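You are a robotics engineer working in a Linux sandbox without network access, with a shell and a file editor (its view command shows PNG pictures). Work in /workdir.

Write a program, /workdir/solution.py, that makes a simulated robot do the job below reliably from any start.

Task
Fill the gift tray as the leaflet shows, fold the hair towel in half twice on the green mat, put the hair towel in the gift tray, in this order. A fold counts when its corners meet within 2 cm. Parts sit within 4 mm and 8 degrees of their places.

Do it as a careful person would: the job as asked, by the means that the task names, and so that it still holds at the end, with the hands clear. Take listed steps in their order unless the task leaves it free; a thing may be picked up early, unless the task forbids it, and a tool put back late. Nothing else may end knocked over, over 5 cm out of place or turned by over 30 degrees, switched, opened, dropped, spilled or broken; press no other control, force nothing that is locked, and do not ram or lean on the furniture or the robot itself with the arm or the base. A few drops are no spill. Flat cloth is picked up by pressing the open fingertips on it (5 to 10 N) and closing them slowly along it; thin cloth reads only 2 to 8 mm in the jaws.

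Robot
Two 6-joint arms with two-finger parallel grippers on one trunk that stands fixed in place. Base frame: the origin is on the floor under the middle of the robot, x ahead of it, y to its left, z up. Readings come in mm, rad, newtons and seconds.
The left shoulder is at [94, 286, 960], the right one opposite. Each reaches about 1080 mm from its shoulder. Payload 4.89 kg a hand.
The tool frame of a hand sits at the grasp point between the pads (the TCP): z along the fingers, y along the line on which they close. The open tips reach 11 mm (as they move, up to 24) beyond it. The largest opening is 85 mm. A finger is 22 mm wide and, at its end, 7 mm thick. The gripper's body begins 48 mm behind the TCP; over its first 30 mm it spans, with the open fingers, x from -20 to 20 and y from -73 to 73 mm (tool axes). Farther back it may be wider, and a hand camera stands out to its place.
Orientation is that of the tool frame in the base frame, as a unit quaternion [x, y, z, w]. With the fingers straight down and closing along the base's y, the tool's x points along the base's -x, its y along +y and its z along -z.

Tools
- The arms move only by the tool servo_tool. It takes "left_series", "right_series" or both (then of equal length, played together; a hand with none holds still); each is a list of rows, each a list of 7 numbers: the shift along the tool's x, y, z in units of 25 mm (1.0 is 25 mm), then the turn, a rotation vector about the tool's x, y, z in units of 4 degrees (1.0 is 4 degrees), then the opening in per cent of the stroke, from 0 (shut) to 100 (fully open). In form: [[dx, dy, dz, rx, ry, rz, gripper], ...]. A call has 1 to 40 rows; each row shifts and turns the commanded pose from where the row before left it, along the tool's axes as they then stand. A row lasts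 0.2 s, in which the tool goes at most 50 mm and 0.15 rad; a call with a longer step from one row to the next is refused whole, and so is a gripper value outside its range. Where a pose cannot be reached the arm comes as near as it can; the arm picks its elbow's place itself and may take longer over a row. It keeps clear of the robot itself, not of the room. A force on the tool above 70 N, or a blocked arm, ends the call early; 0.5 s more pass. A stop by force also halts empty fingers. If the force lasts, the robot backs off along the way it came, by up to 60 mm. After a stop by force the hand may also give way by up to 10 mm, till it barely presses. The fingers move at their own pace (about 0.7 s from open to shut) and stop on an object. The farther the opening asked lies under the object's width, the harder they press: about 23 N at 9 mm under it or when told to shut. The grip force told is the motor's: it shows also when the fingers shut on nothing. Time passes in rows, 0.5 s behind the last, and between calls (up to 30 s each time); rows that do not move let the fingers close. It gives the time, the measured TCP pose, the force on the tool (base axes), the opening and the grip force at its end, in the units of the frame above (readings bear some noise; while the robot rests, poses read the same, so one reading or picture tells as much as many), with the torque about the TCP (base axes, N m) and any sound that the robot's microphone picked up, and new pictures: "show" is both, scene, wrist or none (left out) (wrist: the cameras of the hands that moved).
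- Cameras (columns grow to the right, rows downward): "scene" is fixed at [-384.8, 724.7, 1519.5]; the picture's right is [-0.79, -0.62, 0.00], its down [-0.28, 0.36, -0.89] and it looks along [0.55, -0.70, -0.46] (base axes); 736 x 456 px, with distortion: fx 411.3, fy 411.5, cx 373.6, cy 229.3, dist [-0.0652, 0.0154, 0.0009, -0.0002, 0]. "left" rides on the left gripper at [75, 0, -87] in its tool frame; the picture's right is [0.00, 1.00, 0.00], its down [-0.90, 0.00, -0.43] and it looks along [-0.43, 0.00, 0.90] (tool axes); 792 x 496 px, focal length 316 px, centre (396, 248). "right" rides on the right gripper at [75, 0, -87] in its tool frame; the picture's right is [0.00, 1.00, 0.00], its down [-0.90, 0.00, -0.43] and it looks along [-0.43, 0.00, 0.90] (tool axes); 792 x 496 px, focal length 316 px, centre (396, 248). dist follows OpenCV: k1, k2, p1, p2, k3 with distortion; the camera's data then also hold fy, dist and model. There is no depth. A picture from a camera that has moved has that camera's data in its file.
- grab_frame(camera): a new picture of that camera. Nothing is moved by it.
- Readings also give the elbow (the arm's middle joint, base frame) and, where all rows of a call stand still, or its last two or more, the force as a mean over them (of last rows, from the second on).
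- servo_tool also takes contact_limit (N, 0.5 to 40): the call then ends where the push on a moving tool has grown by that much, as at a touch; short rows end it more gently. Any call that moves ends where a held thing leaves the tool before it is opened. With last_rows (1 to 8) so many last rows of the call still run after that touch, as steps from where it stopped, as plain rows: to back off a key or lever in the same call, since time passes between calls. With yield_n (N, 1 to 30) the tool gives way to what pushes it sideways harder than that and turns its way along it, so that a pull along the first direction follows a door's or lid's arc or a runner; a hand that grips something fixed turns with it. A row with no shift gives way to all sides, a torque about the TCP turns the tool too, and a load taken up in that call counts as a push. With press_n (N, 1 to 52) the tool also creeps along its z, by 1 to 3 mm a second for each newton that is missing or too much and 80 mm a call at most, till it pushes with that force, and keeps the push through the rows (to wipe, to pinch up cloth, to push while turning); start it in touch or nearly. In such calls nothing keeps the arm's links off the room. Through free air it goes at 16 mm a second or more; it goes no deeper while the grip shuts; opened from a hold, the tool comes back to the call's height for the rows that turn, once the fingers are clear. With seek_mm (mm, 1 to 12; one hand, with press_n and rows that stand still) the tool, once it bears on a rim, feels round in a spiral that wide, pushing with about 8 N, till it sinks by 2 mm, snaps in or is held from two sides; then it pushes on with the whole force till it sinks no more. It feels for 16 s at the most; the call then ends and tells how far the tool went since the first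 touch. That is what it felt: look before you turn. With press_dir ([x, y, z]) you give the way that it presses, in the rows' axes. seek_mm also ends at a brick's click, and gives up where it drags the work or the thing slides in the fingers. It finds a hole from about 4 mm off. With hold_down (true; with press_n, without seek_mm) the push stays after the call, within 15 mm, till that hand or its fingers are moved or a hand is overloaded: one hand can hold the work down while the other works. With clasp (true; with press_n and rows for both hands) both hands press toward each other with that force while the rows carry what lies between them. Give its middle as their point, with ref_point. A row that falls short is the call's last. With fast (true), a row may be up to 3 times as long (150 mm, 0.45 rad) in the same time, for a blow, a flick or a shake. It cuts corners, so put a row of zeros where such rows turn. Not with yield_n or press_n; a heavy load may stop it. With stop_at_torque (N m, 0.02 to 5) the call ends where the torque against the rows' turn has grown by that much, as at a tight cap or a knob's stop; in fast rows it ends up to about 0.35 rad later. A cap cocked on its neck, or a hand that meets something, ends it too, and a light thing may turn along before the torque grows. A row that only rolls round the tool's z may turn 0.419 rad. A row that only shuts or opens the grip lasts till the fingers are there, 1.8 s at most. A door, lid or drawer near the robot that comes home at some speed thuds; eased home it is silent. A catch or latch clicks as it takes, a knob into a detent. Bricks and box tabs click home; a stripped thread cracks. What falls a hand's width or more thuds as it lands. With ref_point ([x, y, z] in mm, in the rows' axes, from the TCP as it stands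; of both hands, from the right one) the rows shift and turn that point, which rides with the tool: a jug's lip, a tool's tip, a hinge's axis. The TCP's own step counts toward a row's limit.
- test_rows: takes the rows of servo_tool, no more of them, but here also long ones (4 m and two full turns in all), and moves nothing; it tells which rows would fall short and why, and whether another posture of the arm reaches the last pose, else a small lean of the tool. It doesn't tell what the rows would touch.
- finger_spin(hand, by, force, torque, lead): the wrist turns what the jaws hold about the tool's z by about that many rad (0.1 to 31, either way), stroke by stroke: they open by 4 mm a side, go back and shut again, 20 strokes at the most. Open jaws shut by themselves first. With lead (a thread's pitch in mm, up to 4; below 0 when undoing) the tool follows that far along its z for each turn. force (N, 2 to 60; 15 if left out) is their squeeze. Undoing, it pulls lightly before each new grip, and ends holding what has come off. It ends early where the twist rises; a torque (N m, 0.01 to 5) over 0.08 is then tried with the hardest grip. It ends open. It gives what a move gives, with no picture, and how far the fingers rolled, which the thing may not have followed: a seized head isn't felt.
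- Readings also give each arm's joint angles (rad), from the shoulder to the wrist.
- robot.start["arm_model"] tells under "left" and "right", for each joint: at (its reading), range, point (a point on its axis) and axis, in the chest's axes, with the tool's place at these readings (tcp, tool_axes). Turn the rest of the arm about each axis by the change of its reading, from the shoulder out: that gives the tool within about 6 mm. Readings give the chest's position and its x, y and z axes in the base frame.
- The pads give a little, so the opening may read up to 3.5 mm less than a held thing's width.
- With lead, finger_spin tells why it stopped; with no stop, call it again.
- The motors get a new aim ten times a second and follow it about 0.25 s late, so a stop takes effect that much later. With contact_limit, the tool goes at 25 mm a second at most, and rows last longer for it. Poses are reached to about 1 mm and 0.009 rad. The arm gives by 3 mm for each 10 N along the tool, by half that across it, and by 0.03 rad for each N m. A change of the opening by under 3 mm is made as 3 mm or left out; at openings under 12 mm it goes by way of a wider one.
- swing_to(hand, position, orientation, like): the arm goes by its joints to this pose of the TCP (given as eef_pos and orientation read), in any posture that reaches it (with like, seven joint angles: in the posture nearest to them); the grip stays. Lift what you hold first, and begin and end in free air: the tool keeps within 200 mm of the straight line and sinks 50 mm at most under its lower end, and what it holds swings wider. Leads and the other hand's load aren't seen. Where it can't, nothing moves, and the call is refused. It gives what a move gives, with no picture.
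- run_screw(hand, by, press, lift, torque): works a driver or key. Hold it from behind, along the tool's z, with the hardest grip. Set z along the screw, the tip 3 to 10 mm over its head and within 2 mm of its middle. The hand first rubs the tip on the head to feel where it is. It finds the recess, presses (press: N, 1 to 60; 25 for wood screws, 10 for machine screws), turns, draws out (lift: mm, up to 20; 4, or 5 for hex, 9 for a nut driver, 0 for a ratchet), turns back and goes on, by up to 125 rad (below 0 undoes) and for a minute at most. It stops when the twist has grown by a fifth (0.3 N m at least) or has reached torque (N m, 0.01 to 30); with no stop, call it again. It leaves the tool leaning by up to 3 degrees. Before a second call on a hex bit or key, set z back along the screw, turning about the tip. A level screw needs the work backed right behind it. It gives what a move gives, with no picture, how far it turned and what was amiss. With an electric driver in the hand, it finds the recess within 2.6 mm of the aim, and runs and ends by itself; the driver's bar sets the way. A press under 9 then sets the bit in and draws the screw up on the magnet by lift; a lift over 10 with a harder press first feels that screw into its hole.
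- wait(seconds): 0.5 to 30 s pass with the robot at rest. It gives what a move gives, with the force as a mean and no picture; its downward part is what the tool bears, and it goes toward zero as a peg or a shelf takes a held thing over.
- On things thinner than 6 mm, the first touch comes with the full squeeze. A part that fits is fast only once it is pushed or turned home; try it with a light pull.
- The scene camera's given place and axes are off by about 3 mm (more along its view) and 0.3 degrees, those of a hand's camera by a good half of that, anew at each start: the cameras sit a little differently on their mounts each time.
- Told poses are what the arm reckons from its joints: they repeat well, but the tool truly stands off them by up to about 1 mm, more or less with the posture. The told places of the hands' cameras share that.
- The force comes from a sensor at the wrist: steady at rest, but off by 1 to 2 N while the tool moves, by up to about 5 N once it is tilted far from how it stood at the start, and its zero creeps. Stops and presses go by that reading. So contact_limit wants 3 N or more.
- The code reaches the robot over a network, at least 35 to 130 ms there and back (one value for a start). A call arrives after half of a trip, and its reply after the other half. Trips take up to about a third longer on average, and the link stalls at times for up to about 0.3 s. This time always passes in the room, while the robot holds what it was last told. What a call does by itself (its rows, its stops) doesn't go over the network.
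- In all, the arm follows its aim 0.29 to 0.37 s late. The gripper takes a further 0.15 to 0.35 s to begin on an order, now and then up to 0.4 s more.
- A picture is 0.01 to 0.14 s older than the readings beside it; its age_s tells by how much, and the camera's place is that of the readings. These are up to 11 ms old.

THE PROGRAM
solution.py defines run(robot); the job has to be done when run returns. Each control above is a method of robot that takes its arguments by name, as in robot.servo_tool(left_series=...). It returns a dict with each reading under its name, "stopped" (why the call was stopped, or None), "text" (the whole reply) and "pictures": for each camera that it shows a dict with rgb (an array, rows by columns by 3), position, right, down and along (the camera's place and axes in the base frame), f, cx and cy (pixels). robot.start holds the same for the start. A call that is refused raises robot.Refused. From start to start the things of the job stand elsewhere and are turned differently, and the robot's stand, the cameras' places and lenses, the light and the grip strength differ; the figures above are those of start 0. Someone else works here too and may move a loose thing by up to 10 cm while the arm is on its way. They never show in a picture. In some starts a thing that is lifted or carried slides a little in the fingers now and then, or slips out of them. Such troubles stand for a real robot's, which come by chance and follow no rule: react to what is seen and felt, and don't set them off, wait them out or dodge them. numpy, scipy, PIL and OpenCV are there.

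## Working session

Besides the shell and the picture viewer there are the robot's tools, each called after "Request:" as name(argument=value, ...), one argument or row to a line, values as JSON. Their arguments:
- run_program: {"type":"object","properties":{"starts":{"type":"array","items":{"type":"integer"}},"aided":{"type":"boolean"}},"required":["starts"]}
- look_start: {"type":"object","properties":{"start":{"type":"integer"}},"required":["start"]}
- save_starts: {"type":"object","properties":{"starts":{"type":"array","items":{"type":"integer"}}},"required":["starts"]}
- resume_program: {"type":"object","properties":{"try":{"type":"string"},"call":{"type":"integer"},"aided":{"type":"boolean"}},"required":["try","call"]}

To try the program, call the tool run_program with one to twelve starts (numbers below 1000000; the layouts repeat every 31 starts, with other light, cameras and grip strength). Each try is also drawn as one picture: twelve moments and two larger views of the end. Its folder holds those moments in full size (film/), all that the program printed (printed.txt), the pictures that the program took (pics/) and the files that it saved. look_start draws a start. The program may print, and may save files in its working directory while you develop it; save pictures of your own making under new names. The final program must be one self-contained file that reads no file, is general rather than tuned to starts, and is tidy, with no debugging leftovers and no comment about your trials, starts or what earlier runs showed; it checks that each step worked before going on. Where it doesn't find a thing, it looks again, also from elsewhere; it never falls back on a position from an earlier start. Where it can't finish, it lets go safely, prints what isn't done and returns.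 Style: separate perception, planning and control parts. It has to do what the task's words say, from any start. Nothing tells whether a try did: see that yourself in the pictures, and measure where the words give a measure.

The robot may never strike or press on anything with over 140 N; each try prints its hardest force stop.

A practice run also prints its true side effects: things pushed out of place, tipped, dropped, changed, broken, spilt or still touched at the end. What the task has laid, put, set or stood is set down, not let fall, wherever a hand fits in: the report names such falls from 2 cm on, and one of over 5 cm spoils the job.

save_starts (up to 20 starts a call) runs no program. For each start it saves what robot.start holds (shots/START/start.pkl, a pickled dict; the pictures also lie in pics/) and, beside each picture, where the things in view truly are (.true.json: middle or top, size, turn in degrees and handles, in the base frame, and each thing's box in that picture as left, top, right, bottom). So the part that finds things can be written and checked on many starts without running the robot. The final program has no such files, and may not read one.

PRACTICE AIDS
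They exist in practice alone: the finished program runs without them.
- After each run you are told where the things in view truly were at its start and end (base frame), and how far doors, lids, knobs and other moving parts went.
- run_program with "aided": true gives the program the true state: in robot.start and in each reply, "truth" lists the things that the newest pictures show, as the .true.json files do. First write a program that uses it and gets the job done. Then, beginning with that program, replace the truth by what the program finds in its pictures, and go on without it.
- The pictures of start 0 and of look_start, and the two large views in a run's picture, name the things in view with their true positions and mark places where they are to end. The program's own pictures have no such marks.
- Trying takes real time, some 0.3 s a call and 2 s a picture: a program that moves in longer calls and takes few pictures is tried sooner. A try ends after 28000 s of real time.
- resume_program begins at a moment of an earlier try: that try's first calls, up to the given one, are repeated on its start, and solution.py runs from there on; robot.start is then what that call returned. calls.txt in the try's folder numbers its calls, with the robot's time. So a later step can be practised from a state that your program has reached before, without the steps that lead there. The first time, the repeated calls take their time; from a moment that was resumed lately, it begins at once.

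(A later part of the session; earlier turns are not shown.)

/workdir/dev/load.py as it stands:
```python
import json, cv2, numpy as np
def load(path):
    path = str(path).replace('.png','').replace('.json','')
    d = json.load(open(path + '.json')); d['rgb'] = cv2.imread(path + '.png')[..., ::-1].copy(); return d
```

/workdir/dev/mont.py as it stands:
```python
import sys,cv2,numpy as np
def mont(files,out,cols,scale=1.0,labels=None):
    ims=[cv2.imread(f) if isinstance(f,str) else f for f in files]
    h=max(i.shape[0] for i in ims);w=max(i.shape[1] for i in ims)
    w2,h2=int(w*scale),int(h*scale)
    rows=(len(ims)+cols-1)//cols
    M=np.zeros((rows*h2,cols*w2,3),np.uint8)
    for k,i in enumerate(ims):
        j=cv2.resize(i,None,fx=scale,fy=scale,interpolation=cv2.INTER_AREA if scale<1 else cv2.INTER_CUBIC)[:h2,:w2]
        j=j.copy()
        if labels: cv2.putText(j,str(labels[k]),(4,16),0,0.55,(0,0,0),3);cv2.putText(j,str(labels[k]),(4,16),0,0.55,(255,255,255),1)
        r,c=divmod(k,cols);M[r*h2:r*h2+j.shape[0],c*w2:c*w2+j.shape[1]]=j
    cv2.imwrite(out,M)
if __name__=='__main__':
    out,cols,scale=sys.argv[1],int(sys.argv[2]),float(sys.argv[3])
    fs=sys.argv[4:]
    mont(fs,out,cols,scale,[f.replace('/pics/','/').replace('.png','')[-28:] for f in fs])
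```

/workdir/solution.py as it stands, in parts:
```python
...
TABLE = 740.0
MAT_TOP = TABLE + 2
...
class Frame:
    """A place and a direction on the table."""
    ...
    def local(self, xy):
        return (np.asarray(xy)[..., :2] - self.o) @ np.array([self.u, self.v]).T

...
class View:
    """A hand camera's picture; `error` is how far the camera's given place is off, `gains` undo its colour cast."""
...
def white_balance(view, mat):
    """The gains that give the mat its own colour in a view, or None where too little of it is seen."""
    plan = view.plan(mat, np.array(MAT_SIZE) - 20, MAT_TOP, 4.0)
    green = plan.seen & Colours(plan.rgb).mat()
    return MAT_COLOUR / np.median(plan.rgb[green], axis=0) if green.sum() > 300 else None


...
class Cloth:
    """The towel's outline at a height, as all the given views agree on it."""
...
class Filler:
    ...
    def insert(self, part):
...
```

Request:
run_program(
  starts=[0,31,62,93,124,155,186,217,248,279,310,341],
  aided=true,
)

```text
start 0: the program ran to its end; ended at 98 s after 35 calls; force stops 0; side effects: none; picture: runs/041_start0/film.png
truly, at the start (base frame, mm): mini shampoo middle [654.0, 365.0, 782.0], turned 115.0 degrees; mini conditioner middle [629.0, 277.0, 782.0], turned 74.0 degrees; mini shower gel middle [655.0, 218.0, 782.0], turned -85.0 degrees; wrapped soap middle [635.0, 143.0, 760.0], turned 158.0 degrees; hair towel middle [795.0, -185.0, 762.0], its own corners [[793.0, -189.0, 746.0], [919.0, -281.0, 749.0], [865.0, -75.0, 745.0], [678.0, -76.0, 745.0]], 38% lying open; green mat top [775.0, -155.0, 742.0], turned -90.0 degrees; gift tray top [864.0, 235.0, 745.0], turned 180.0 degrees; gift tray middle [830.0, 235.0, 757.0], turned 180.0 degrees
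truly, at the end (base frame, mm): mini shampoo middle [654.0, 365.0, 782.0], turned 115.0 degrees; mini conditioner middle [629.0, 277.0, 782.0], turned 74.0 degrees; mini shower gel middle [655.0, 218.0, 782.0], turned -85.0 degrees; wrapped soap middle [635.0, 143.0, 760.0], turned 158.0 degrees; hair towel middle [815.0, -262.0, 754.0], its own corners [[877.0, -345.0, 745.0], [884.0, -349.0, 751.0], [877.0, -370.0, 745.0], [873.0, -362.0, 757.0]], 28% lying open; green mat top [775.0, -155.0, 742.0], turned -90.0 degrees; gift tray top [864.0, 235.0, 745.0], turned 180.0 degrees; gift leaflet middle [1113.0, -10.0, 873.0], turned -89.0 degrees; red mailer left inner wall middle [733.0, -561.0, 741.0], turned to -0.0 degrees (shut 90.0, open 0.0); red mailer left outer wall middle [733.0, -620.0, 741.0], turned to -0.0 degrees (shut 90.0, open 0.0)
truly, parts that move: red mailer left inner wall turns from 90 (shut) to 0 (open) degrees: -0 at the start, -0 to -0 on the way, -0 at the end; red mailer left wall top turns from 90 (shut) to 0 (open) degrees: -0 at the start, -0 to -0 on the way, -0 at the end; red mailer left lid wing turns from 90 (shut) to 0 (open) degrees: 0 at the start, 0 to 0 on the way, 0 at the end; red mailer left back ear turns from 90 (shut) to 0 (open) degrees: 0 at the start, 0 to 0 on the way, 0 at the end; red mailer left outer wall turns from 90 (shut) to 0 (open) degrees: -0 at the start, -0 to -0 on the way, -0 at the end; red mailer left front ear turns from 90 (shut) to 0 (open) degrees: -0 at the start, -0 to -0 on the way, -0 at the end; red mailer lid turns from 90 (shut) to 0 (open) degrees: -0 at the start, -0 to -0 on the way, -0 at the end; red mailer back wall turns from 90 (shut) to 0 (open) degrees: -0 at the start, -0 to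 -0 on the way, -0 at the end
V 0 -4 23 [280. 275. 420. 404.] F1 (27,1,0,(1.0,8,8,0),(1.0,8,8,0))  f1 [3.2, 7.6];[3.2, 5.6] R [ 8. -4.] L [ 7. -7.]
 arc 90 short 72  f2 ['r', 0, 0, 0] [10.8]; held [[8, -4], [-2, 66], [-6, 73]] z [745, 751, 767, 765] at [876, -347]
 done [[7, -4], [0, -25], [-4, -17]] z [745, 751, 745, 757] at [877, -345]

start 31: the program ran to its end; ended at 91 s after 35 calls; force stops 0; side effects: none; picture: runs/041_start31/film.png
truly, at the start (base frame, mm): mini shampoo middle [654.0, 365.0, 782.0], turned 115.0 degrees; mini conditioner middle [629.0, 277.0, 782.0], turned 74.0 degrees; mini shower gel middle [655.0, 218.0, 782.0], turned -85.0 degrees; wrapped soap middle [635.0, 143.0, 760.0], turned 158.0 degrees; hair towel middle [795.0, -185.0, 762.0], its own corners [[793.0, -189.0, 746.0], [919.0, -281.0, 749.0], [865.0, -75.0, 745.0], [678.0, -76.0, 745.0]], 38% lying open; green mat top [775.0, -155.0, 742.0], turned -90.0 degrees; gift tray top [864.0, 235.0, 745.0], turned 180.0 degrees; gift tray middle [830.0, 235.0, 757.0], turned 180.0 degrees
truly, at the end (base frame, mm): mini shampoo middle [654.0, 365.0, 782.0], turned 115.0 degrees; mini conditioner middle [629.0, 277.0, 782.0], turned 74.0 degrees; mini shower gel middle [655.0, 218.0, 782.0], turned -85.0 degrees; wrapped soap middle [635.0, 143.0, 760.0], turned 158.0 degrees; hair towel middle [812.0, -269.0, 754.0], its own corners [[872.0, -350.0, 745.0], [878.0, -352.0, 750.0], [874.0, -383.0, 745.0], [875.0, -375.0, 754.0]], 28% lying open; green mat top [775.0, -155.0, 742.0], turned -90.0 degrees; gift tray top [864.0, 235.0, 745.0], turned 180.0 degrees; gift leaflet middle [1113.0, -10.0, 873.0], turned -89.0 degrees; red mailer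 left inner wall middle [733.0, -561.0, 741.0], turned to -0.0 degrees (shut 90.0, open 0.0); red mailer left back ear middle [809.0, -628.0, 741.0], turned to 0.0 degrees (shut 90.0, open 0.0); red mailer left lid wing middle [888.0, -639.0, 741.0], turned to 0.0 degrees (shut 90.0, open 0.0); red mailer left outer wall middle [733.0, -620.0, 741.0], turned to -0.0 degrees (shut 90.0, open 0.0); red mailer left front ear middle [656.0, -628.0, 741.0], turned to -0.0 degrees (shut 90.0, open 0.0)
truly, parts that move: red mailer left inner wall turns from 90 (shut) to 0 (open) degrees: -0 at the start, -0 to -0 on the way, -0 at the end; red mailer left wall top turns from 90 (shut) to 0 (open) degrees: -0 at the start, -0 to -0 on the way, -0 at the end; red mailer left lid wing turns from 90 (shut) to 0 (open) degrees: 0 at the start, 0 to 0 on the way, 0 at the end; red mailer left back ear turns from 90 (shut) to 0 (open) degrees: 0 at the start, 0 to 0 on the way, 0 at the end; red mailer left outer wall turns from 90 (shut) to 0 (open) degrees: -0 at the start, -0 to -0 on the way, -0 at the end; red mailer left front ear turns from 90 (shut) to 0 (open) degrees: -0 at the start, -0 to -0 on the way, -0 at the end; red mailer lid turns from 90 (shut) to 0 (open) degrees: -0 at the start, -0 to -0 on the way, -0 at the end; red mailer front wall turns from 90 (shut) to 0 (open) degrees: 0 at the start, 0 to 0 on the way, 0 at the end
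V 1 -1 23 [279. 278. 420. 406.] F1 (24,-3,0,(1.0,8,8,0),(1.0,8,8,0))  f1 [4.3, 4.0];[4.0, 4.0] R [ 6. -3.] L [ 4. -7.]
 arc 105 short 72  f2 ['r', 0, 0, 0] [9.3]; held [[6, -2], [-10, 72], [-3, 67]] z [745, 751, 770, 768] at [872, -349]
 done [[6, -2], [2, -34], [3, -25]] z [745, 750, 745, 753] at [872, -350]

start 62: the program ran to its end; ended at 90 s after 35 calls; force stops 0; side effects: none; picture: runs/041_start62/film.png
truly, at the start (base frame, mm): mini shampoo middle [654.0, 365.0, 782.0], turned 115.0 degrees; mini conditioner middle [629.0, 277.0, 782.0], turned 74.0 degrees; mini shower gel middle [655.0, 218.0, 782.0], turned -85.0 degrees; wrapped soap middle [635.0, 143.0, 760.0], turned 158.0 degrees; hair towel middle [795.0, -185.0, 762.0], its own corners [[793.0, -189.0, 746.0], [919.0, -281.0, 749.0], [865.0, -75.0, 745.0], [678.0, -76.0, 745.0]], 38% lying open; green mat top [775.0, -155.0, 742.0], turned -90.0 degrees; gift tray top [864.0, 235.0, 745.0], turned 180.0 degrees; gift tray middle [830.0, 235.0, 757.0], turned 180.0 degrees; red mailer left inner wall middle [733.0, -561.0, 741.0], turned to -0.0 degrees (shut 90.0, open 0.0)
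truly, at the end (base frame, mm): mini shampoo middle [654.0, 365.0, 782.0], turned 115.0 degrees; mini conditioner middle [629.0, 277.0, 782.0], turned 74.0 degrees; mini shower gel middle [655.0, 218.0, 782.0], turned -85.0 degrees; wrapped soap middle [635.0, 143.0, 760.0], turned 158.0 degrees; hair towel middle [816.0, -268.0, 754.0], its own corners [[875.0, -344.0, 745.0], [882.0, -349.0, 749.0], [879.0, -384.0, 745.0], [881.0, -374.0, 753.0]], 29% lying open; green mat top [775.0, -155.0, 742.0], turned -90.0 degrees; gift tray top [864.0, 235.0, 745.0], turned 180.0 degrees; gift leaflet middle [1113.0, -10.0, 873.0], turned -89.0 degrees; red mailer left inner wall middle [733.0, -561.0, 741.0], turned to -0.0 degrees (shut 90.0, open 0.0); red mailer left back ear middle [809.0, -628.0, 741.0], turned to 0.0 degrees (shut 90.0, open 0.0); red mailer left lid wing middle [888.0, -639.0, 741.0], turned to 0.0 degrees (shut 90.0, open 0.0); red mailer left outer wall middle [733.0, -620.0, 741.0], turned to -0.0 degrees (shut 90.0, open 0.0); red mailer left front ear middle [656.0, -628.0, 741.0], turned to -0.0 degrees (shut 90.0, open 0.0)
truly, parts that move: red mailer left inner wall turns from 90 (shut) to 0 (open) degrees: -0 at the start, -0 to -0 on the way, -0 at the end; red mailer left wall top turns from 90 (shut) to 0 (open) degrees: -0 at the start, -0 to -0 on the way, -0 at the end; red mailer left lid wing turns from 90 (shut) to 0 (open) degrees: 0 at the start, 0 to 0 on the way, 0 at the end; red mailer left back ear turns from 90 (shut) to 0 (open) degrees: 0 at the start, 0 to 0 on the way, 0 at the end; red mailer left outer wall turns from 90 (shut) to 0 (open) degrees: -0 at the start, -0 to -0 on the way, -0 at the end; red mailer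 left front ear turns from 90 (shut) to 0 (open) degrees: -0 at the start, -0 to -0 on the way, -0 at the end; red mailer lid turns from 90 (shut) to 0 (open) degrees: -0 at the start, -0 to -0 on the way, -0 at the end; red mailer back wall turns from 90 (shut) to 0 (open) degrees: -0 at the start, -0 to -0 on the way, -0 at the end
V 2 2 23 [280. 278. 420. 406.] F1 (24,-4,0,(1.0,8,8,0),(1.0,8,8,0))  f1 [4.1, 4.1];[4.1, 4.1] R [ 8. -5.] L [ 4. -6.]
 arc 120 short 72  f2 ['r', 0, 0, 0] [8.9]; held [[7, -5], [-7, 67], [0, 64]] z [745, 750, 769, 767] at [875, -344]
 done [[7, -5], [4, -40], [6, -30]] z [745, 749, 745, 753] at [875, -344]

start 93: the program ran to its end; ended at 92 s after 35 calls; force stops 0; side effects: none; picture: runs/041_start93/film.png
truly, at the start (base frame, mm): mini shampoo middle [654.0, 365.0, 782.0], turned 115.0 degrees; mini conditioner middle [629.0, 277.0, 782.0], turned 74.0 degrees; mini shower gel middle [655.0, 218.0, 782.0], turned -85.0 degrees; wrapped soap middle [635.0, 143.0, 760.0], turned 158.0 degrees; hair towel middle [795.0, -185.0, 762.0], its own corners [[793.0, -189.0, 746.0], [919.0, -281.0, 749.0], [865.0, -75.0, 745.0], [678.0, -76.0, 745.0]], 38% lying open; green mat top [775.0, -155.0, 742.0], turned -90.0 degrees; gift tray top [864.0, 235.0, 745.0], turned 180.0 degrees; gift tray middle [830.0, 235.0, 757.0], turned 180.0 degrees
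truly, at the end (base frame, mm): mini shampoo middle [654.0, 365.0, 782.0], turned 115.0 degrees; mini conditioner middle [629.0, 277.0, 782.0], turned 74.0 degrees; mini shower gel middle [655.0, 218.0, 782.0], turned -85.0 degrees; wrapped soap middle [635.0, 143.0, 760.0], turned 158.0 degrees; hair towel middle [815.0, -254.0, 753.0], its own corners [[876.0, -348.0, 745.0], [882.0, -352.0, 750.0], [873.0, -364.0, 757.0], [874.0, -348.0, 763.0]], 26% lying open; green mat top [775.0, -155.0, 742.0], turned -90.0 degrees; gift tray top [864.0, 235.0, 745.0], turned 180.0 degrees; gift leaflet middle [1113.0, -10.0, 873.0], turned -89.0 degrees; red mailer left inner wall middle [733.0, -561.0, 741.0], turned to -0.0 degrees (shut 90.0, open 0.0)
truly, parts that move: red mailer left inner wall turns from 90 (shut) to 0 (open) degrees: -0 at the start, -0 to -0 on the way, -0 at the end; red mailer left wall top turns from 90 (shut) to 0 (open) degrees: -0 at the start, -0 to -0 on the way, -0 at the end; red mailer left lid wing turns from 90 (shut) to 0 (open) degrees: 0 at the start, 0 to 0 on the way, 0 at the end; red mailer left back ear turns from 90 (shut) to 0 (open) degrees: 0 at the start, 0 to 0 on the way, 0 at the end; red mailer left outer wall turns from 90 (shut) to 0 (open) degrees: -0 at the start, -0 to -0 on the way, -0 at the end; red mailer left front ear turns from 90 (shut) to 0 (open) degrees: -0 at the start, -0 to -0 on the way, -0 at the end; red mailer lid turns from 90 (shut) to 0 (open) degrees: -0 at the start, -0 to -0 on the way, -0 at the end; red mailer back wall turns from 90 (shut) to 0 (open) degrees: -0 at the start, -0 to -0 on the way, -0 at the end
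V 3 5 23 [279. 279. 420. 406.] F1 (24,-1,0,(1.0,8,8,0),(1.0,8,8,0))  f1 [4.8, 3.9];[4.8, 3.9] R [ 6. -4.] L [ 4. -6.]
 arc 90 short 84  f2 ['r', 0, 0, 0] [7.6]; held [[6, -3], [-6, 82], [0, 78]] z [745, 751, 769, 766] at [876, -348]
 done [[6, -4], [-3, -16], [-2, 0]] z [745, 750, 757, 763] at [876, -348]

start 124: the program ran to its end; ended at 92 s after 35 calls; force stops 0; side effects: none; picture: runs/041_start124/film.png
truly, at the start (base frame, mm): mini shampoo middle [654.0, 365.0, 782.0], turned 115.0 degrees; mini conditioner middle [629.0, 277.0, 782.0], turned 74.0 degrees; mini shower gel middle [655.0, 218.0, 782.0], turned -85.0 degrees; wrapped soap middle [635.0, 143.0, 760.0], turned 158.0 degrees; hair towel middle [795.0, -185.0, 762.0], its own corners [[793.0, -189.0, 746.0], [919.0, -281.0, 749.0], [865.0, -75.0, 745.0], [678.0, -76.0, 745.0]], 38% lying open; green mat top [775.0, -155.0, 742.0], turned -90.0 degrees; gift tray top [864.0, 235.0, 745.0], turned 180.0 degrees; gift tray middle [830.0, 235.0, 757.0], turned 180.0 degrees
truly, at the end (base frame, mm): mini shampoo middle [654.0, 365.0, 782.0], turned 115.0 degrees; mini conditioner middle [629.0, 277.0, 782.0], turned 74.0 degrees; mini shower gel middle [655.0, 218.0, 782.0], turned -85.0 degrees; wrapped soap middle [635.0, 143.0, 760.0], turned 158.0 degrees; hair towel middle [821.0, -250.0, 755.0], its own corners [[884.0, -340.0, 745.0], [889.0, -346.0, 749.0], [885.0, -360.0, 752.0], [874.0, -258.0, 778.0]], 26% lying open; green mat top [775.0, -155.0, 742.0], turned -90.0 degrees; gift tray top [864.0, 235.0, 745.0], turned 180.0 degrees; gift leaflet middle [1113.0, -10.0, 873.0], turned -89.0 degrees; red mailer left inner wall middle [733.0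, -561.0, 741.0], turned to -0.0 degrees (shut 90.0, open 0.0); red mailer left back ear middle [809.0, -628.0, 741.0], turned to 0.0 degrees (shut 90.0, open 0.0); red mailer left lid wing middle [888.0, -639.0, 741.0], turned to 0.0 degrees (shut 90.0, open 0.0); red mailer left outer wall middle [733.0, -620.0, 741.0], turned to -0.0 degrees (shut 90.0, open 0.0)
truly, parts that move: red mailer left inner wall turns from 90 (shut) to 0 (open) degrees: -0 at the start, -0 to -0 on the way, -0 at the end; red mailer left wall top turns from 90 (shut) to 0 (open) degrees: -0 at the start, -0 to -0 on the way, -0 at the end; red mailer left lid wing turns from 90 (shut) to 0 (open) degrees: 0 at the start, 0 to 0 on the way, 0 at the end; red mailer left back ear turns from 90 (shut) to 0 (open) degrees: 0 at the start, 0 to 0 on the way, 0 at the end; red mailer left outer wall turns from 90 (shut) to 0 (open) degrees: -0 at the start, -0 to -0 on the way, -0 at the end; red mailer left front ear turns from 90 (shut) to 0 (open) degrees: -0 at the start, -0 to -0 on the way, -0 at the end; red mailer lid turns from 90 (shut) to 0 (open) degrees: -0 at the start, -0 to -0 on the way, -0 at the end; red mailer back wall turns from 90 (shut) to 0 (open) degrees: -0 at the start, -0 to -0 on the way, -0 at the end
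V 4 8 23 [281. 276. 418. 403.] F1 (25,1,0,(1.0,8,8,0),(1.0,8,8,0))  f1 [6.4, 6.4];[5.3, 4.0] R [ 4. -7.] L [ 1. -5.]
 arc 105 short 84  f2 ['r', 12, 12, 0] [9.9]; held [[4, -5], [-8, 73], [-13, 85]] z [745, 749, 770, 766] at [884, -341]
 done [[5, -6], [1, -20], [-10, 81]] z [745, 749, 752, 779] at [884, -340]

start 155: the program ran to its end; ended at 104 s after 35 calls; force stops 0; side effects: none; picture: runs/041_start155/film.png
truly, at the start (base frame, mm): mini shampoo middle [654.0, 365.0, 782.0], turned 115.0 degrees; mini conditioner middle [629.0, 277.0, 782.0], turned 74.0 degrees; mini shower gel middle [655.0, 218.0, 782.0], turned -85.0 degrees; wrapped soap middle [635.0, 143.0, 760.0], turned 158.0 degrees; hair towel middle [795.0, -185.0, 762.0], its own corners [[793.0, -189.0, 746.0], [919.0, -281.0, 749.0], [865.0, -75.0, 745.0], [678.0, -76.0, 745.0]], 38% lying open; green mat top [775.0, -155.0, 742.0], turned -90.0 degrees; gift tray top [864.0, 235.0, 745.0], turned 180.0 degrees; gift tray middle [830.0, 235.0, 757.0], turned 180.0 degrees
truly, at the end (base frame, mm): mini shampoo middle [654.0, 365.0, 782.0], turned 115.0 degrees; mini conditioner middle [629.0, 277.0, 782.0], turned 74.0 degrees; mini shower gel middle [655.0, 218.0, 782.0], turned -85.0 degrees; wrapped soap middle [635.0, 143.0, 760.0], turned 158.0 degrees; hair towel middle [822.0, -331.0, 760.0], its own corners [[833.0, -417.0, 743.0], [869.0, -428.0, 753.0], [868.0, -358.0, 800.0], [830.0, -343.0, 776.0]], 22% lying open; green mat top [775.0, -155.0, 742.0], turned -90.0 degrees; gift tray top [864.0, 235.0, 745.0], turned 180.0 degrees; red mailer left inner wall middle [733.0, -561.0, 741.0], turned to -0.0 degrees (shut 90.0, open 0.0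); gift leaflet middle [1113.0, -10.0, 873.0], turned -89.0 degrees; red mailer left lid wing middle [888.0, -639.0, 741.0], turned to 0.0 degrees (shut 90.0, open 0.0)
truly, parts that move: red mailer left inner wall turns from 90 (shut) to 0 (open) degrees: -0 at the start, -0 to -0 on the way, -0 at the end; red mailer left wall top turns from 90 (shut) to 0 (open) degrees: -0 at the start, -0 to -0 on the way, -0 at the end; red mailer left lid wing turns from 90 (shut) to 0 (open) degrees: 0 at the start, 0 to 0 on the way, 0 at the end; red mailer left back ear turns from 90 (shut) to 0 (open) degrees: 0 at the start, 0 to 0 on the way, 0 at the end; red mailer left outer wall turns from 90 (shut) to 0 (open) degrees: -0 at the start, -0 to -0 on the way, -0 at the end; red mailer left front ear turns from 90 (shut) to 0 (open) degrees: -0 at the start, -0 to -0 on the way, -0 at the end; red mailer lid turns from 90 (shut) to 0 (open) degrees: -0 at the start, -0 to -0 on the way, -0 at the end; red mailer back wall turns from 90 (shut) to 0 (open) degrees: -0 at the start, -0 to -0 on the way, -0 at the end
V 5 11 23 [281. 279. 420. 409.] F1 (24,-7,0,(1.0,8,8,0),(1.0,8,8,0))  f1 [3.6, 4.8];[3.2, 4.4] R [ 37. -11.] L [41. -5.]
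 arc 120 short 84  f2 ['r', 0, 0, 0] [10.4]; held [[36, -9], [33, 68], [-5, 73]] z [745, 757, 770, 763] at [835, -347]
 done [[36, -11], [35, 59], [-3, 74]] z [743, 753, 800, 776] at [833, -417]

start 186: the program ran to its end; ended at 96 s after 35 calls; force stops 0; side effects: none; picture: runs/041_start186/film.png
truly, at the start (base frame, mm): mini shampoo middle [654.0, 365.0, 782.0], turned 115.0 degrees; mini conditioner middle [629.0, 277.0, 782.0], turned 74.0 degrees; mini shower gel middle [655.0, 218.0, 782.0], turned -85.0 degrees; wrapped soap middle [635.0, 143.0, 760.0], turned 158.0 degrees; hair towel middle [795.0, -185.0, 762.0], its own corners [[793.0, -189.0, 746.0], [919.0, -281.0, 749.0], [865.0, -75.0, 745.0], [678.0, -76.0, 745.0]], 38% lying open; green mat top [775.0, -155.0, 742.0], turned -90.0 degrees; gift tray top [864.0, 235.0, 745.0], turned 180.0 degrees; gift tray middle [830.0, 235.0, 757.0], turned 180.0 degrees; red mailer left inner wall middle [733.0, -561.0, 741.0], turned to -0.0 degrees (shut 90.0, open 0.0); red mailer left wall top middle [733.0, -590.0, 741.0], turned to -0.0 degrees (shut 90.0, open 0.0)
truly, at the end (base frame, mm): mini shampoo middle [654.0, 365.0, 782.0], turned 115.0 degrees; mini conditioner middle [629.0, 277.0, 782.0], turned 74.0 degrees; mini shower gel middle [655.0, 218.0, 782.0], turned -85.0 degrees; wrapped soap middle [635.0, 143.0, 760.0], turned 158.0 degrees; hair towel middle [808.0, -260.0, 754.0], its own corners [[874.0, -342.0, 745.0], [878.0, -348.0, 750.0], [870.0, -369.0, 750.0], [870.0, -360.0, 759.0]], 27% lying open; green mat top [775.0, -155.0, 742.0], turned -90.0 degrees; gift tray top [864.0, 235.0, 745.0], turned 180.0 degrees; gift leaflet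 middle [1113.0, -10.0, 873.0], turned -89.0 degrees; red mailer left inner wall middle [733.0, -561.0, 741.0], turned to -0.0 degrees (shut 90.0, open 0.0)
truly, parts that move: red mailer left inner wall turns from 90 (shut) to 0 (open) degrees: -0 at the start, -0 to -0 on the way, -0 at the end; red mailer left wall top turns from 90 (shut) to 0 (open) degrees: -0 at the start, -0 to -0 on the way, -0 at the end; red mailer left lid wing turns from 90 (shut) to 0 (open) degrees: 0 at the start, 0 to 0 on the way, 0 at the end; red mailer left back ear turns from 90 (shut) to 0 (open) degrees: 0 at the start, 0 to 0 on the way, 0 at the end; red mailer left outer wall turns from 90 (shut) to 0 (open) degrees: -0 at the start, -0 to -0 on the way, -0 at the end; red mailer left front ear turns from 90 (shut) to 0 (open) degrees: -0 at the start, -0 to -0 on the way, -0 at the end; red mailer lid turns from 90 (shut) to 0 (open) degrees: -0 at the start, -0 to -0 on the way, -0 at the end; red mailer back wall turns from 90 (shut) to 0 (open) degrees: -0 at the start, -0 to -0 on the way, -0 at the end
V 6 -4 31 [278. 277. 420. 406.] F1 (27,-1,0,(1.0,8,8,0),(1.0,8,8,0))  f1 [3.6, 5.2];[3.6, 4.9] R [ 3. -6.] L [ 4. -9.]
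 arc 90 short 72  f2 ['r', 0, 0, 0] [8.5]; held [[3, -5], [-6, 58], [-8, 64]] z [745, 749, 773, 766] at [874, -343]
 done [[4, -6], [-4, -27], [-4, -18]] z [745, 750, 750, 759] at [874, -342]

start 217: the program ran to its end; ended at 86 s after 35 calls; force stops 0; side effects: none; picture: runs/041_start217/film.png
truly, at the start (base frame, mm): mini shampoo middle [653.0, 365.0, 782.0], turned 115.0 degrees; mini conditioner middle [629.0, 277.0, 782.0], turned 75.0 degrees; mini shower gel middle [655.0, 219.0, 782.0], turned -85.0 degrees; wrapped soap middle [635.0, 143.0, 760.0], turned 158.0 degrees; hair towel middle [795.0, -184.0, 762.0], its own corners [[793.0, -189.0, 746.0], [919.0, -280.0, 749.0], [865.0, -74.0, 745.0], [678.0, -76.0, 745.0]], 38% lying open; green mat top [775.0, -155.0, 742.0], turned -90.0 degrees; gift tray top [864.0, 235.0, 745.0], turned 180.0 degrees; gift tray middle [830.0, 235.0, 757.0], turned 180.0 degrees
truly, at the end (base frame, mm): mini shampoo middle [653.0, 365.0, 782.0], turned 115.0 degrees; mini conditioner middle [629.0, 277.0, 782.0], turned 75.0 degrees; mini shower gel middle [655.0, 219.0, 782.0], turned -85.0 degrees; wrapped soap middle [635.0, 143.0, 760.0], turned 158.0 degrees; hair towel middle [811.0, -260.0, 753.0], its own corners [[877.0, -350.0, 745.0], [879.0, -355.0, 750.0], [876.0, -365.0, 755.0], [875.0, -353.0, 762.0]], 27% lying open; green mat top [775.0, -155.0, 742.0], turned -90.0 degrees; gift tray top [864.0, 235.0, 745.0], turned 180.0 degrees; gift leaflet middle [1113.0, -9.0, 873.0], turned -89.0 degrees; red mailer left inner wall middle [733.0, -561.0, 741.0], turned to -0.0 degrees (shut 90.0, open 0.0); red mailer left outer wall middle [733.0, -620.0, 741.0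], turned to -0.0 degrees (shut 90.0, open 0.0); red mailer left front ear middle [656.0, -628.0, 741.0], turned to -0.0 degrees (shut 90.0, open 0.0)
truly, parts that move: red mailer left inner wall turns from 90 (shut) to 0 (open) degrees: -0 at the start, -0 to -0 on the way, -0 at the end; red mailer left wall top turns from 90 (shut) to 0 (open) degrees: -0 at the start, -0 to -0 on the way, -0 at the end; red mailer left lid wing turns from 90 (shut) to 0 (open) degrees: 0 at the start, 0 to 0 on the way, 0 at the end; red mailer left back ear turns from 90 (shut) to 0 (open) degrees: 0 at the start, 0 to 0 on the way, 0 at the end; red mailer left outer wall turns from 90 (shut) to 0 (open) degrees: -0 at the start, -0 to -0 on the way, -0 at the end; red mailer left front ear turns from 90 (shut) to 0 (open) degrees: -0 at the start, -0 to -0 on the way, -0 at the end; red mailer lid turns from 90 (shut) to 0 (open) degrees: -0 at the start, -0 to -0 on the way, -0 at the end; red mailer back wall turns from 90 (shut) to 0 (open) degrees: -0 at the start, -0 to -0 on the way, -0 at the end
V 7 -1 31 [280. 280. 420. 406.] F1 (25,-4,0,(1.0,8,8,0),(1.0,8,8,0))  f1 [4.1, 4.4];[4.1, 4.1] R [ 3. -6.] L [  6. -10.]
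 arc 105 short 72  f2 ['r', 0, 0, 0] [11.2]; held [[2, -4], [-4, 64], [-6, 68]] z [745, 751, 773, 766] at [877, -350]
 done [[2, -5], [-1, -15], [-2, -3]] z [745, 750, 755, 762] at [877, -350]

start 248: the program ran to its end; ended at 92 s after 35 calls; force stops 0; side effects: none; picture: runs/041_start248/film.png
truly, at the start (base frame, mm): mini shampoo middle [654.0, 365.0, 782.0], turned 115.0 degrees; mini conditioner middle [629.0, 277.0, 782.0], turned 74.0 degrees; mini shower gel middle [655.0, 218.0, 782.0], turned -85.0 degrees; wrapped soap middle [635.0, 143.0, 760.0], turned 158.0 degrees; hair towel middle [795.0, -185.0, 762.0], its own corners [[793.0, -189.0, 746.0], [919.0, -281.0, 749.0], [865.0, -75.0, 745.0], [678.0, -76.0, 745.0]], 38% lying open; green mat top [775.0, -155.0, 742.0], turned -90.0 degrees; gift tray top [864.0, 235.0, 745.0], turned 180.0 degrees; gift tray middle [830.0, 235.0, 757.0], turned 180.0 degrees
truly, at the end (base frame, mm): mini shampoo middle [654.0, 365.0, 782.0], turned 115.0 degrees; mini conditioner middle [629.0, 277.0, 782.0], turned 74.0 degrees; mini shower gel middle [655.0, 218.0, 782.0], turned -85.0 degrees; wrapped soap middle [635.0, 143.0, 760.0], turned 158.0 degrees; hair towel middle [815.0, -251.0, 754.0], its own corners [[877.0, -343.0, 745.0], [882.0, -348.0, 751.0], [878.0, -358.0, 754.0], [875.0, -347.0, 762.0]], 28% lying open; green mat top [775.0, -155.0, 742.0], turned -90.0 degrees; gift tray top [864.0, 235.0, 745.0], turned 180.0 degrees; gift leaflet middle [1113.0, -10.0, 873.0], turned -89.0 degrees; red mailer left inner wall middle [733.0, -561.0, 741.0], turned to -0.0 degrees (shut 90.0, open 0.0)
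truly, parts that move: red mailer left inner wall turns from 90 (shut) to 0 (open) degrees: -0 at the start, -0 to -0 on the way, -0 at the end; red mailer left wall top turns from 90 (shut) to 0 (open) degrees: -0 at the start, -0 to -0 on the way, -0 at the end; red mailer left lid wing turns from 90 (shut) to 0 (open) degrees: 0 at the start, 0 to 0 on the way, 0 at the end; red mailer left back ear turns from 90 (shut) to 0 (open) degrees: 0 at the start, 0 to 0 on the way, 0 at the end; red mailer left outer wall turns from 90 (shut) to 0 (open) degrees: -0 at the start, -0 to -0 on the way, -0 at the end; red mailer left front ear turns from 90 (shut) to 0 (open) degrees: -0 at the start, -0 to -0 on the way, -0 at the end; red mailer lid turns from 90 (shut) to 0 (open) degrees: -0 at the start, -0 to -0 on the way, -0 at the end; red mailer back wall turns from 90 (shut) to 0 (open) degrees: -0 at the start, -0 to -0 on the way, -0 at the end
V 8 2 31 [278. 278. 418. 407.] F1 (27,4,0,(1.0,8,8,0),(1.0,8,8,0))  f1 [4.1, 5.4];[4.1, 5.1] R [ 5. -6.] L [  5. -10.]
 arc 120 short 72  f2 ['r', 0, 0, 0] [9.5]; held [[6, -4], [1, 62], [-3, 67]] z [745, 751, 774, 766] at [876, -343]
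 done [[5, -5], [1, -15], [-2, -4]] z [745, 751, 754, 762] at [877, -343]

start 279: the program ran to its end; ended at 98 s after 35 calls; force stops 0; side effects: none; picture: runs/041_start279/film.png
truly, at the start (base frame, mm): mini shampoo middle [654.0, 365.0, 782.0], turned 115.0 degrees; mini conditioner middle [629.0, 277.0, 782.0], turned 74.0 degrees; mini shower gel middle [655.0, 218.0, 782.0], turned -85.0 degrees; wrapped soap middle [635.0, 143.0, 760.0], turned 158.0 degrees; hair towel middle [795.0, -185.0, 762.0], its own corners [[793.0, -189.0, 746.0], [919.0, -281.0, 749.0], [865.0, -75.0, 745.0], [678.0, -76.0, 745.0]], 38% lying open; green mat top [775.0, -155.0, 742.0], turned -90.0 degrees; gift tray top [864.0, 235.0, 745.0], turned 180.0 degrees; gift tray middle [830.0, 235.0, 757.0], turned 180.0 degrees
truly, at the end (base frame, mm): mini shampoo middle [654.0, 365.0, 782.0], turned 115.0 degrees; mini conditioner middle [629.0, 277.0, 782.0], turned 74.0 degrees; mini shower gel middle [655.0, 218.0, 782.0], turned -85.0 degrees; wrapped soap middle [635.0, 143.0, 760.0], turned 158.0 degrees; hair towel middle [821.0, -246.0, 754.0], its own corners [[881.0, -348.0, 745.0], [885.0, -349.0, 751.0], [887.0, -343.0, 758.0], [884.0, -331.0, 763.0]], 26% lying open; green mat top [775.0, -155.0, 742.0], turned -90.0 degrees; gift tray top [864.0, 235.0, 745.0], turned 180.0 degrees; gift leaflet middle [1113.0, -10.0, 873.0], turned -89.0 degrees; red mailer left inner wall middle [733.0, -561.0, 741.0], turned to -0.0 degrees (shut 90.0, open 0.0); red mailer left lid wing middle [888.0, -639.0, 741.0], turned to 0.0 degrees (shut 90.0, open 0.0)
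truly, parts that move: red mailer left inner wall turns from 90 (shut) to 0 (open) degrees: -0 at the start, -0 to -0 on the way, -0 at the end; red mailer left wall top turns from 90 (shut) to 0 (open) degrees: -0 at the start, -0 to -0 on the way, -0 at the end; red mailer left lid wing turns from 90 (shut) to 0 (open) degrees: 0 at the start, 0 to 0 on the way, 0 at the end; red mailer left back ear turns from 90 (shut) to 0 (open) degrees: 0 at the start, 0 to 0 on the way, 0 at the end; red mailer left outer wall turns from 90 (shut) to 0 (open) degrees: -0 at the start, -0 to -0 on the way, -0 at the end; red mailer left front ear turns from 90 (shut) to 0 (open) degrees: -0 at the start, -0 to -0 on the way, -0 at the end; red mailer lid turns from 90 (shut) to 0 (open) degrees: -0 at the start, -0 to -0 on the way, -0 at the end; red mailer back wall turns from 90 (shut) to 0 (open) degrees: -0 at the start, -0 to -0 on the way, -0 at the end
V 9 5 31 [279. 277. 420. 408.] F1 (27,-3,0,(1.0,8,8,0),(1.0,8,8,0))  f1 [6.4, 7.2];[4.0, 4.0] R [ 4. -2.] L [ 6. -8.]
 arc 90 short 84  f2 ['r', 12, 12, 0] [12.0]; held [[5, -2], [0, 83], [-5, 88]] z [745, 751, 776, 767] at [880, -348]
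 done [[4, -1], [6, 5], [3, 17]] z [745, 751, 758, 763] at [881, -348]

start 310: the program ran to its end; ended at 104 s after 35 calls; force stops 0; side effects: none; picture: runs/041_start310/film.png
truly, at the start (base frame, mm): mini shampoo middle [654.0, 365.0, 782.0], turned 115.0 degrees; mini conditioner middle [629.0, 277.0, 782.0], turned 74.0 degrees; mini shower gel middle [655.0, 218.0, 782.0], turned -85.0 degrees; wrapped soap middle [635.0, 143.0, 760.0], turned 158.0 degrees; hair towel middle [795.0, -185.0, 762.0], its own corners [[793.0, -189.0, 746.0], [919.0, -281.0, 749.0], [865.0, -75.0, 745.0], [678.0, -76.0, 745.0]], 38% lying open; green mat top [775.0, -155.0, 742.0], turned -90.0 degrees; gift tray top [864.0, 235.0, 745.0], turned 180.0 degrees; gift tray middle [830.0, 235.0, 757.0], turned 180.0 degrees
truly, at the end (base frame, mm): mini shampoo middle [654.0, 365.0, 782.0], turned 115.0 degrees; mini conditioner middle [629.0, 277.0, 782.0], turned 74.0 degrees; mini shower gel middle [655.0, 218.0, 782.0], turned -85.0 degrees; wrapped soap middle [635.0, 143.0, 760.0], turned 158.0 degrees; hair towel middle [827.0, -254.0, 753.0], its own corners [[903.0, -337.0, 745.0], [868.0, -359.0, 745.0], [900.0, -352.0, 747.0], [897.0, -356.0, 753.0]], 28% lying open; green mat top [775.0, -155.0, 742.0], turned -90.0 degrees; gift tray top [864.0, 235.0, 745.0], turned 180.0 degrees; gift leaflet middle [1113.0, -10.0, 873.0], turned -89.0 degrees; red mailer left inner wall middle [733.0, -561.0, 741.0], turned to -0.0 degrees (shut 90.0, open 0.0)
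truly, parts that move: red mailer left inner wall turns from 90 (shut) to 0 (open) degrees: -0 at the start, -0 to -0 on the way, -0 at the end; red mailer left wall top turns from 90 (shut) to 0 (open) degrees: -0 at the start, -0 to -0 on the way, -0 at the end; red mailer left lid wing turns from 90 (shut) to 0 (open) degrees: 0 at the start, 0 to 0 on the way, 0 at the end; red mailer left back ear turns from 90 (shut) to 0 (open) degrees: 0 at the start, 0 to 0 on the way, 0 at the end; red mailer left outer wall turns from 90 (shut) to 0 (open) degrees: -0 at the start, -0 to -0 on the way, -0 at the end; red mailer left front ear turns from 90 (shut) to 0 (open) degrees: -0 at the start, -0 to -0 on the way, -0 at the end; red mailer lid turns from 90 (shut) to 0 (open) degrees: -0 at the start, -0 to -0 on the way, -0 at the end; red mailer back wall turns from 90 (shut) to 0 (open) degrees: -0 at the start, -0 to -0 on the way, -0 at the end
V 10 8 31 [278. 279. 420. 406.] F1 (25,-4,0,(1.0,8,8,0),(1.0,8,8,0))  f1 [6.3, 4.8];[2.7, 4.5] R [-34. -22.] L [  5. -24.]
 arc 105 short 84  f2 ['r', 12, 12, 0] [7.5]; held [[-34, -22], [-7, 53], [-16, 76]] z [745, 745, 779, 766] at [903, -337]
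 done [[-35, -22], [-3, -15], [-6, -19]] z [745, 745, 747, 753] at [903, -337]

start 341: the program ran to its end; ended at 93 s after 35 calls; force stops 0; side effects: none; picture: runs/041_start341/film.png
truly, at the start (base frame, mm): mini shampoo middle [654.0, 365.0, 782.0], turned 115.0 degrees; mini conditioner middle [629.0, 277.0, 782.0], turned 74.0 degrees; mini shower gel middle [655.0, 218.0, 782.0], turned -85.0 degrees; wrapped soap middle [635.0, 143.0, 760.0], turned 158.0 degrees; hair towel middle [795.0, -185.0, 762.0], its own corners [[793.0, -189.0, 746.0], [919.0, -281.0, 749.0], [865.0, -75.0, 745.0], [678.0, -76.0, 745.0]], 38% lying open; green mat top [775.0, -155.0, 742.0], turned -90.0 degrees; gift tray top [864.0, 235.0, 745.0], turned 180.0 degrees; gift tray middle [830.0, 235.0, 757.0], turned 180.0 degrees
truly, at the end (base frame, mm): mini shampoo middle [654.0, 365.0, 782.0], turned 115.0 degrees; mini conditioner middle [629.0, 277.0, 782.0], turned 74.0 degrees; mini shower gel middle [655.0, 218.0, 782.0], turned -85.0 degrees; wrapped soap middle [635.0, 143.0, 760.0], turned 158.0 degrees; hair towel middle [835.0, -270.0, 756.0], its own corners [[911.0, -349.0, 745.0], [874.0, -359.0, 749.0], [908.0, -367.0, 745.0], [910.0, -353.0, 794.0]], 27% lying open; green mat top [775.0, -155.0, 742.0], turned -90.0 degrees; gift tray top [864.0, 235.0, 745.0], turned 180.0 degrees; gift leaflet middle [1113.0, -10.0, 873.0], turned -89.0 degrees; red mailer left inner wall middle [733.0, -561.0, 741.0], turned to -0.0 degrees (shut 90.0, open 0.0); red mailer left lid wing middle [888.0, -639.0, 741.0], turned to 0.0 degrees (shut 90.0, open 0.0)
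truly, parts that move: red mailer left inner wall turns from 90 (shut) to 0 (open) degrees: -0 at the start, -0 to -0 on the way, -0 at the end; red mailer left wall top turns from 90 (shut) to 0 (open) degrees: -0 at the start, -0 to -0 on the way, -0 at the end; red mailer left lid wing turns from 90 (shut) to 0 (open) degrees: 0 at the start, 0 to 0 on the way, 0 at the end; red mailer left back ear turns from 90 (shut) to 0 (open) degrees: 0 at the start, 0 to 0 on the way, 0 at the end; red mailer left outer wall turns from 90 (shut) to 0 (open) degrees: -0 at the start, -0 to -0 on the way, -0 at the end; red mailer left front ear turns from 90 (shut) to 0 (open) degrees: -0 at the start, -0 to -0 on the way, -0 at the end; red mailer lid turns from 90 (shut) to 0 (open) degrees: -0 at the start, -0 to -0 on the way, -0 at the end; red mailer back wall turns from 90 (shut) to 0 (open) degrees: -0 at the start, -0 to -0 on the way, -0 at the end
V 11 11 31 [279. 279. 419. 406.] F1 (25,-7,0,(1.0,8,8,0),(1.0,8,8,0))  f1 [4.1, 4.1];[3.7, 4.1] R [-37.  -7.] L [40. -1.]
 arc 120 short 84  f2 ['r', 0, 0, 0] [11.1]; held [[-36, -7], [-19, 90], [-35, 111]] z [745, 750, 780, 776] at [906, -361]
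 done [[-37, -10], [-3, -18], [-4, -4]] z [745, 749, 745, 794] at [911, -349]
```

```bash
cd /workdir
ls runs/041_start0/pics | grep png; rm -f view/a.png; python3 dev/mont.py view/a.png 3 0.6 $(for s in 0 62 93 186 217 279; do ls runs/041_start$s/pics/*right.png | tail -2 | head -1; done)
```

```text
000_left.png
000_right.png
000_scene.png
018_scene.png
035_scene.png
042_right.png
043_scene.png
046_scene.png
048_right.png
```

View /workdir/view/a.png

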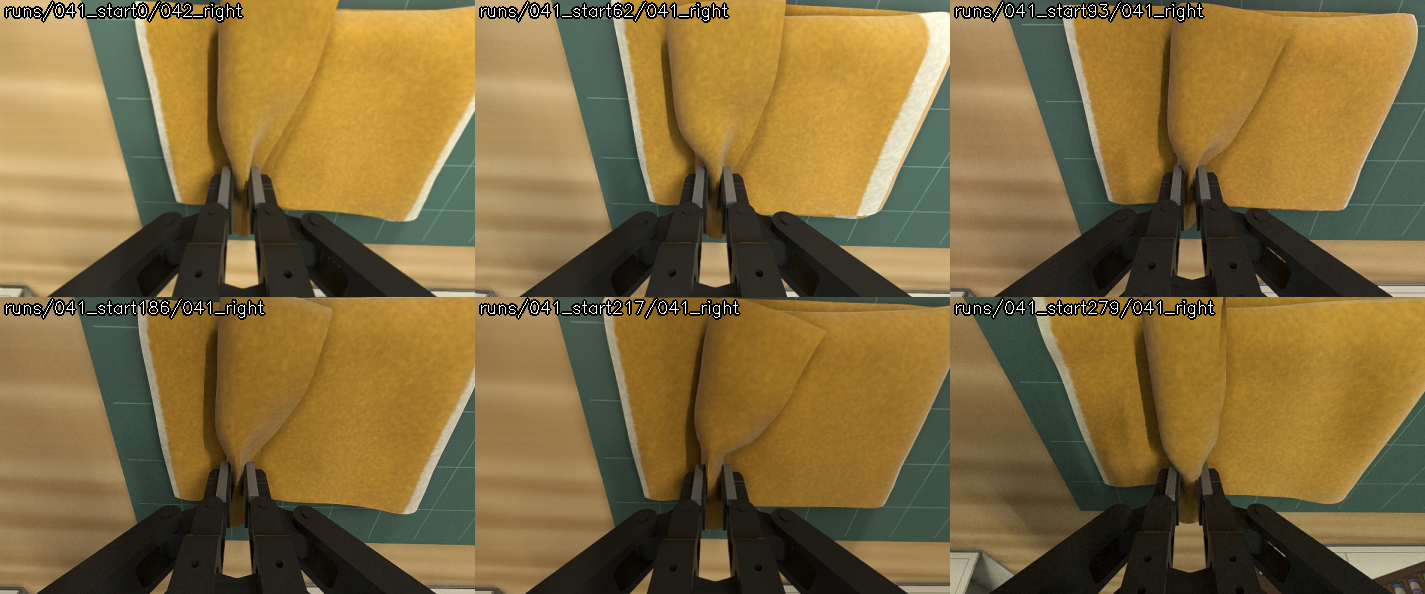

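```bash
cd /workdir && cat > dev/t_held.py <<'E'
import sys,glob,re; sys.path.insert(0,'dev')
exec(open('solution.py').read()); note=lambda *a,**k:None
from load import load; from mont import mont
M=Frame(np.array([775.,-155]),0.); ims=[]; rows=[]
for k in range(12):
    r=f'runs/{sys.argv[1]}_start{31*k}'; t=open(r+'/printed.txt').read()
    m=re.search(r'held (\[\[.*?\]\]) z .* at (\[.*?\])',t); d=re.search(r'done (\[\[.*?\]\])',t)
    c0=np.array(eval(m[2]),float); q=np.array(eval(d[1]),float); h=np.array(eval(m[1]),float)
    p=load(sorted(glob.glob(r+'/pics/*right.json'))[-2]); g=white_balance(View(load(r+'/pics/000_right.json'),85),M)
    v=View(p,9,0,g); C=Cloth([v],M,MAT_TOP+12,lambda xy:np.ones(xy.shape[:-1],bool))
    F=Frame(c0+[max(h[0,0],0)+2,min(h[0,1],0)-2],0.); u,w=F.local(C.outline[~C.hidden]).T; b=(u>-60)&(u<-15)
    R,S=w[b&(w<40)].mean(),w[b&(w>150)].mean(); y=(q[1,1]+q[2,1]-q[0,1])/2
    uw,ww=F.local(C.white).T; st=((uw>-60)&(uw<-15)&(ww>150)).sum()*2.25/45
    print(k,f'right {R:.1f} spine {S:.1f} D {S-R:.1f} stripe {st:.1f} c3 {q[2,1]:.0f} y {y:.1f} resid {y-2*(S-R):.1f}  S only {y-2*S:.1f} eye {F.local(v.eye).round()} {v.eye[2]-TABLE:.0f}')
E
python3 dev/t_held.py 041
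```

```text
0 right 2.4 spine 214.7 D 212.3 stripe 6.5 c3 -17 y -19.0 resid -443.7  S only -448.4 eye [-117.   55.] 141
1 right -2.5 spine 192.1 D 194.6 stripe 12.2 c3 -25 y -28.5 resid -417.7  S only -412.6 eye [-116.   56.] 143
2 right 0.1 spine 193.7 D 193.6 stripe 13.6 c3 -30 y -32.5 resid -419.6  S only -419.8 eye [-113.   52.] 141
3 right 3.1 spine 206.6 D 203.5 stripe 2.2 c3 0 y -6.0 resid -413.0  S only -419.2 eye [-116.   72.] 141
4 right 0.6 spine 217.5 D 216.9 stripe 4.7 c3 81 y 33.5 resid -400.3  S only -401.5 eye [-136.   65.] 126
5 right -1.2 spine 198.6 D 199.9 stripe 14.7 c3 74 y 72.0 resid -327.7  S only -325.2 eye [-112.   66.] 142
6 right -0.5 spine 208.8 D 209.3 stripe 8.8 c3 -18 y -19.5 resid -438.2  S only -437.2 eye [-116.   53.] 141
7 right -0.5 spine 205.9 D 206.4 stripe 2.0 c3 -3 y -6.5 resid -419.3  S only -418.4 eye [-113.   56.] 140
8 right 0.9 spine 211.9 D 211.0 stripe 3.1 c3 -4 y -7.0 resid -429.0  S only -430.8 eye [-115.   58.] 141
9 right 5.1 spine 218.8 D 213.7 stripe 0.2 c3 17 y 11.5 resid -415.8  S only -426.1 eye [-133.   73.] 125
10 right 17.5 spine 221.7 D 204.2 stripe 8.3 c3 -19 y -6.0 resid -414.4  S only -449.4 eye [-135.   64.] 126
11 right 6.4 spine 215.1 D 208.7 stripe 3.0 c3 -4 y -6.0 resid -423.4  S only -436.2 eye [-117.   67.] 143
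```

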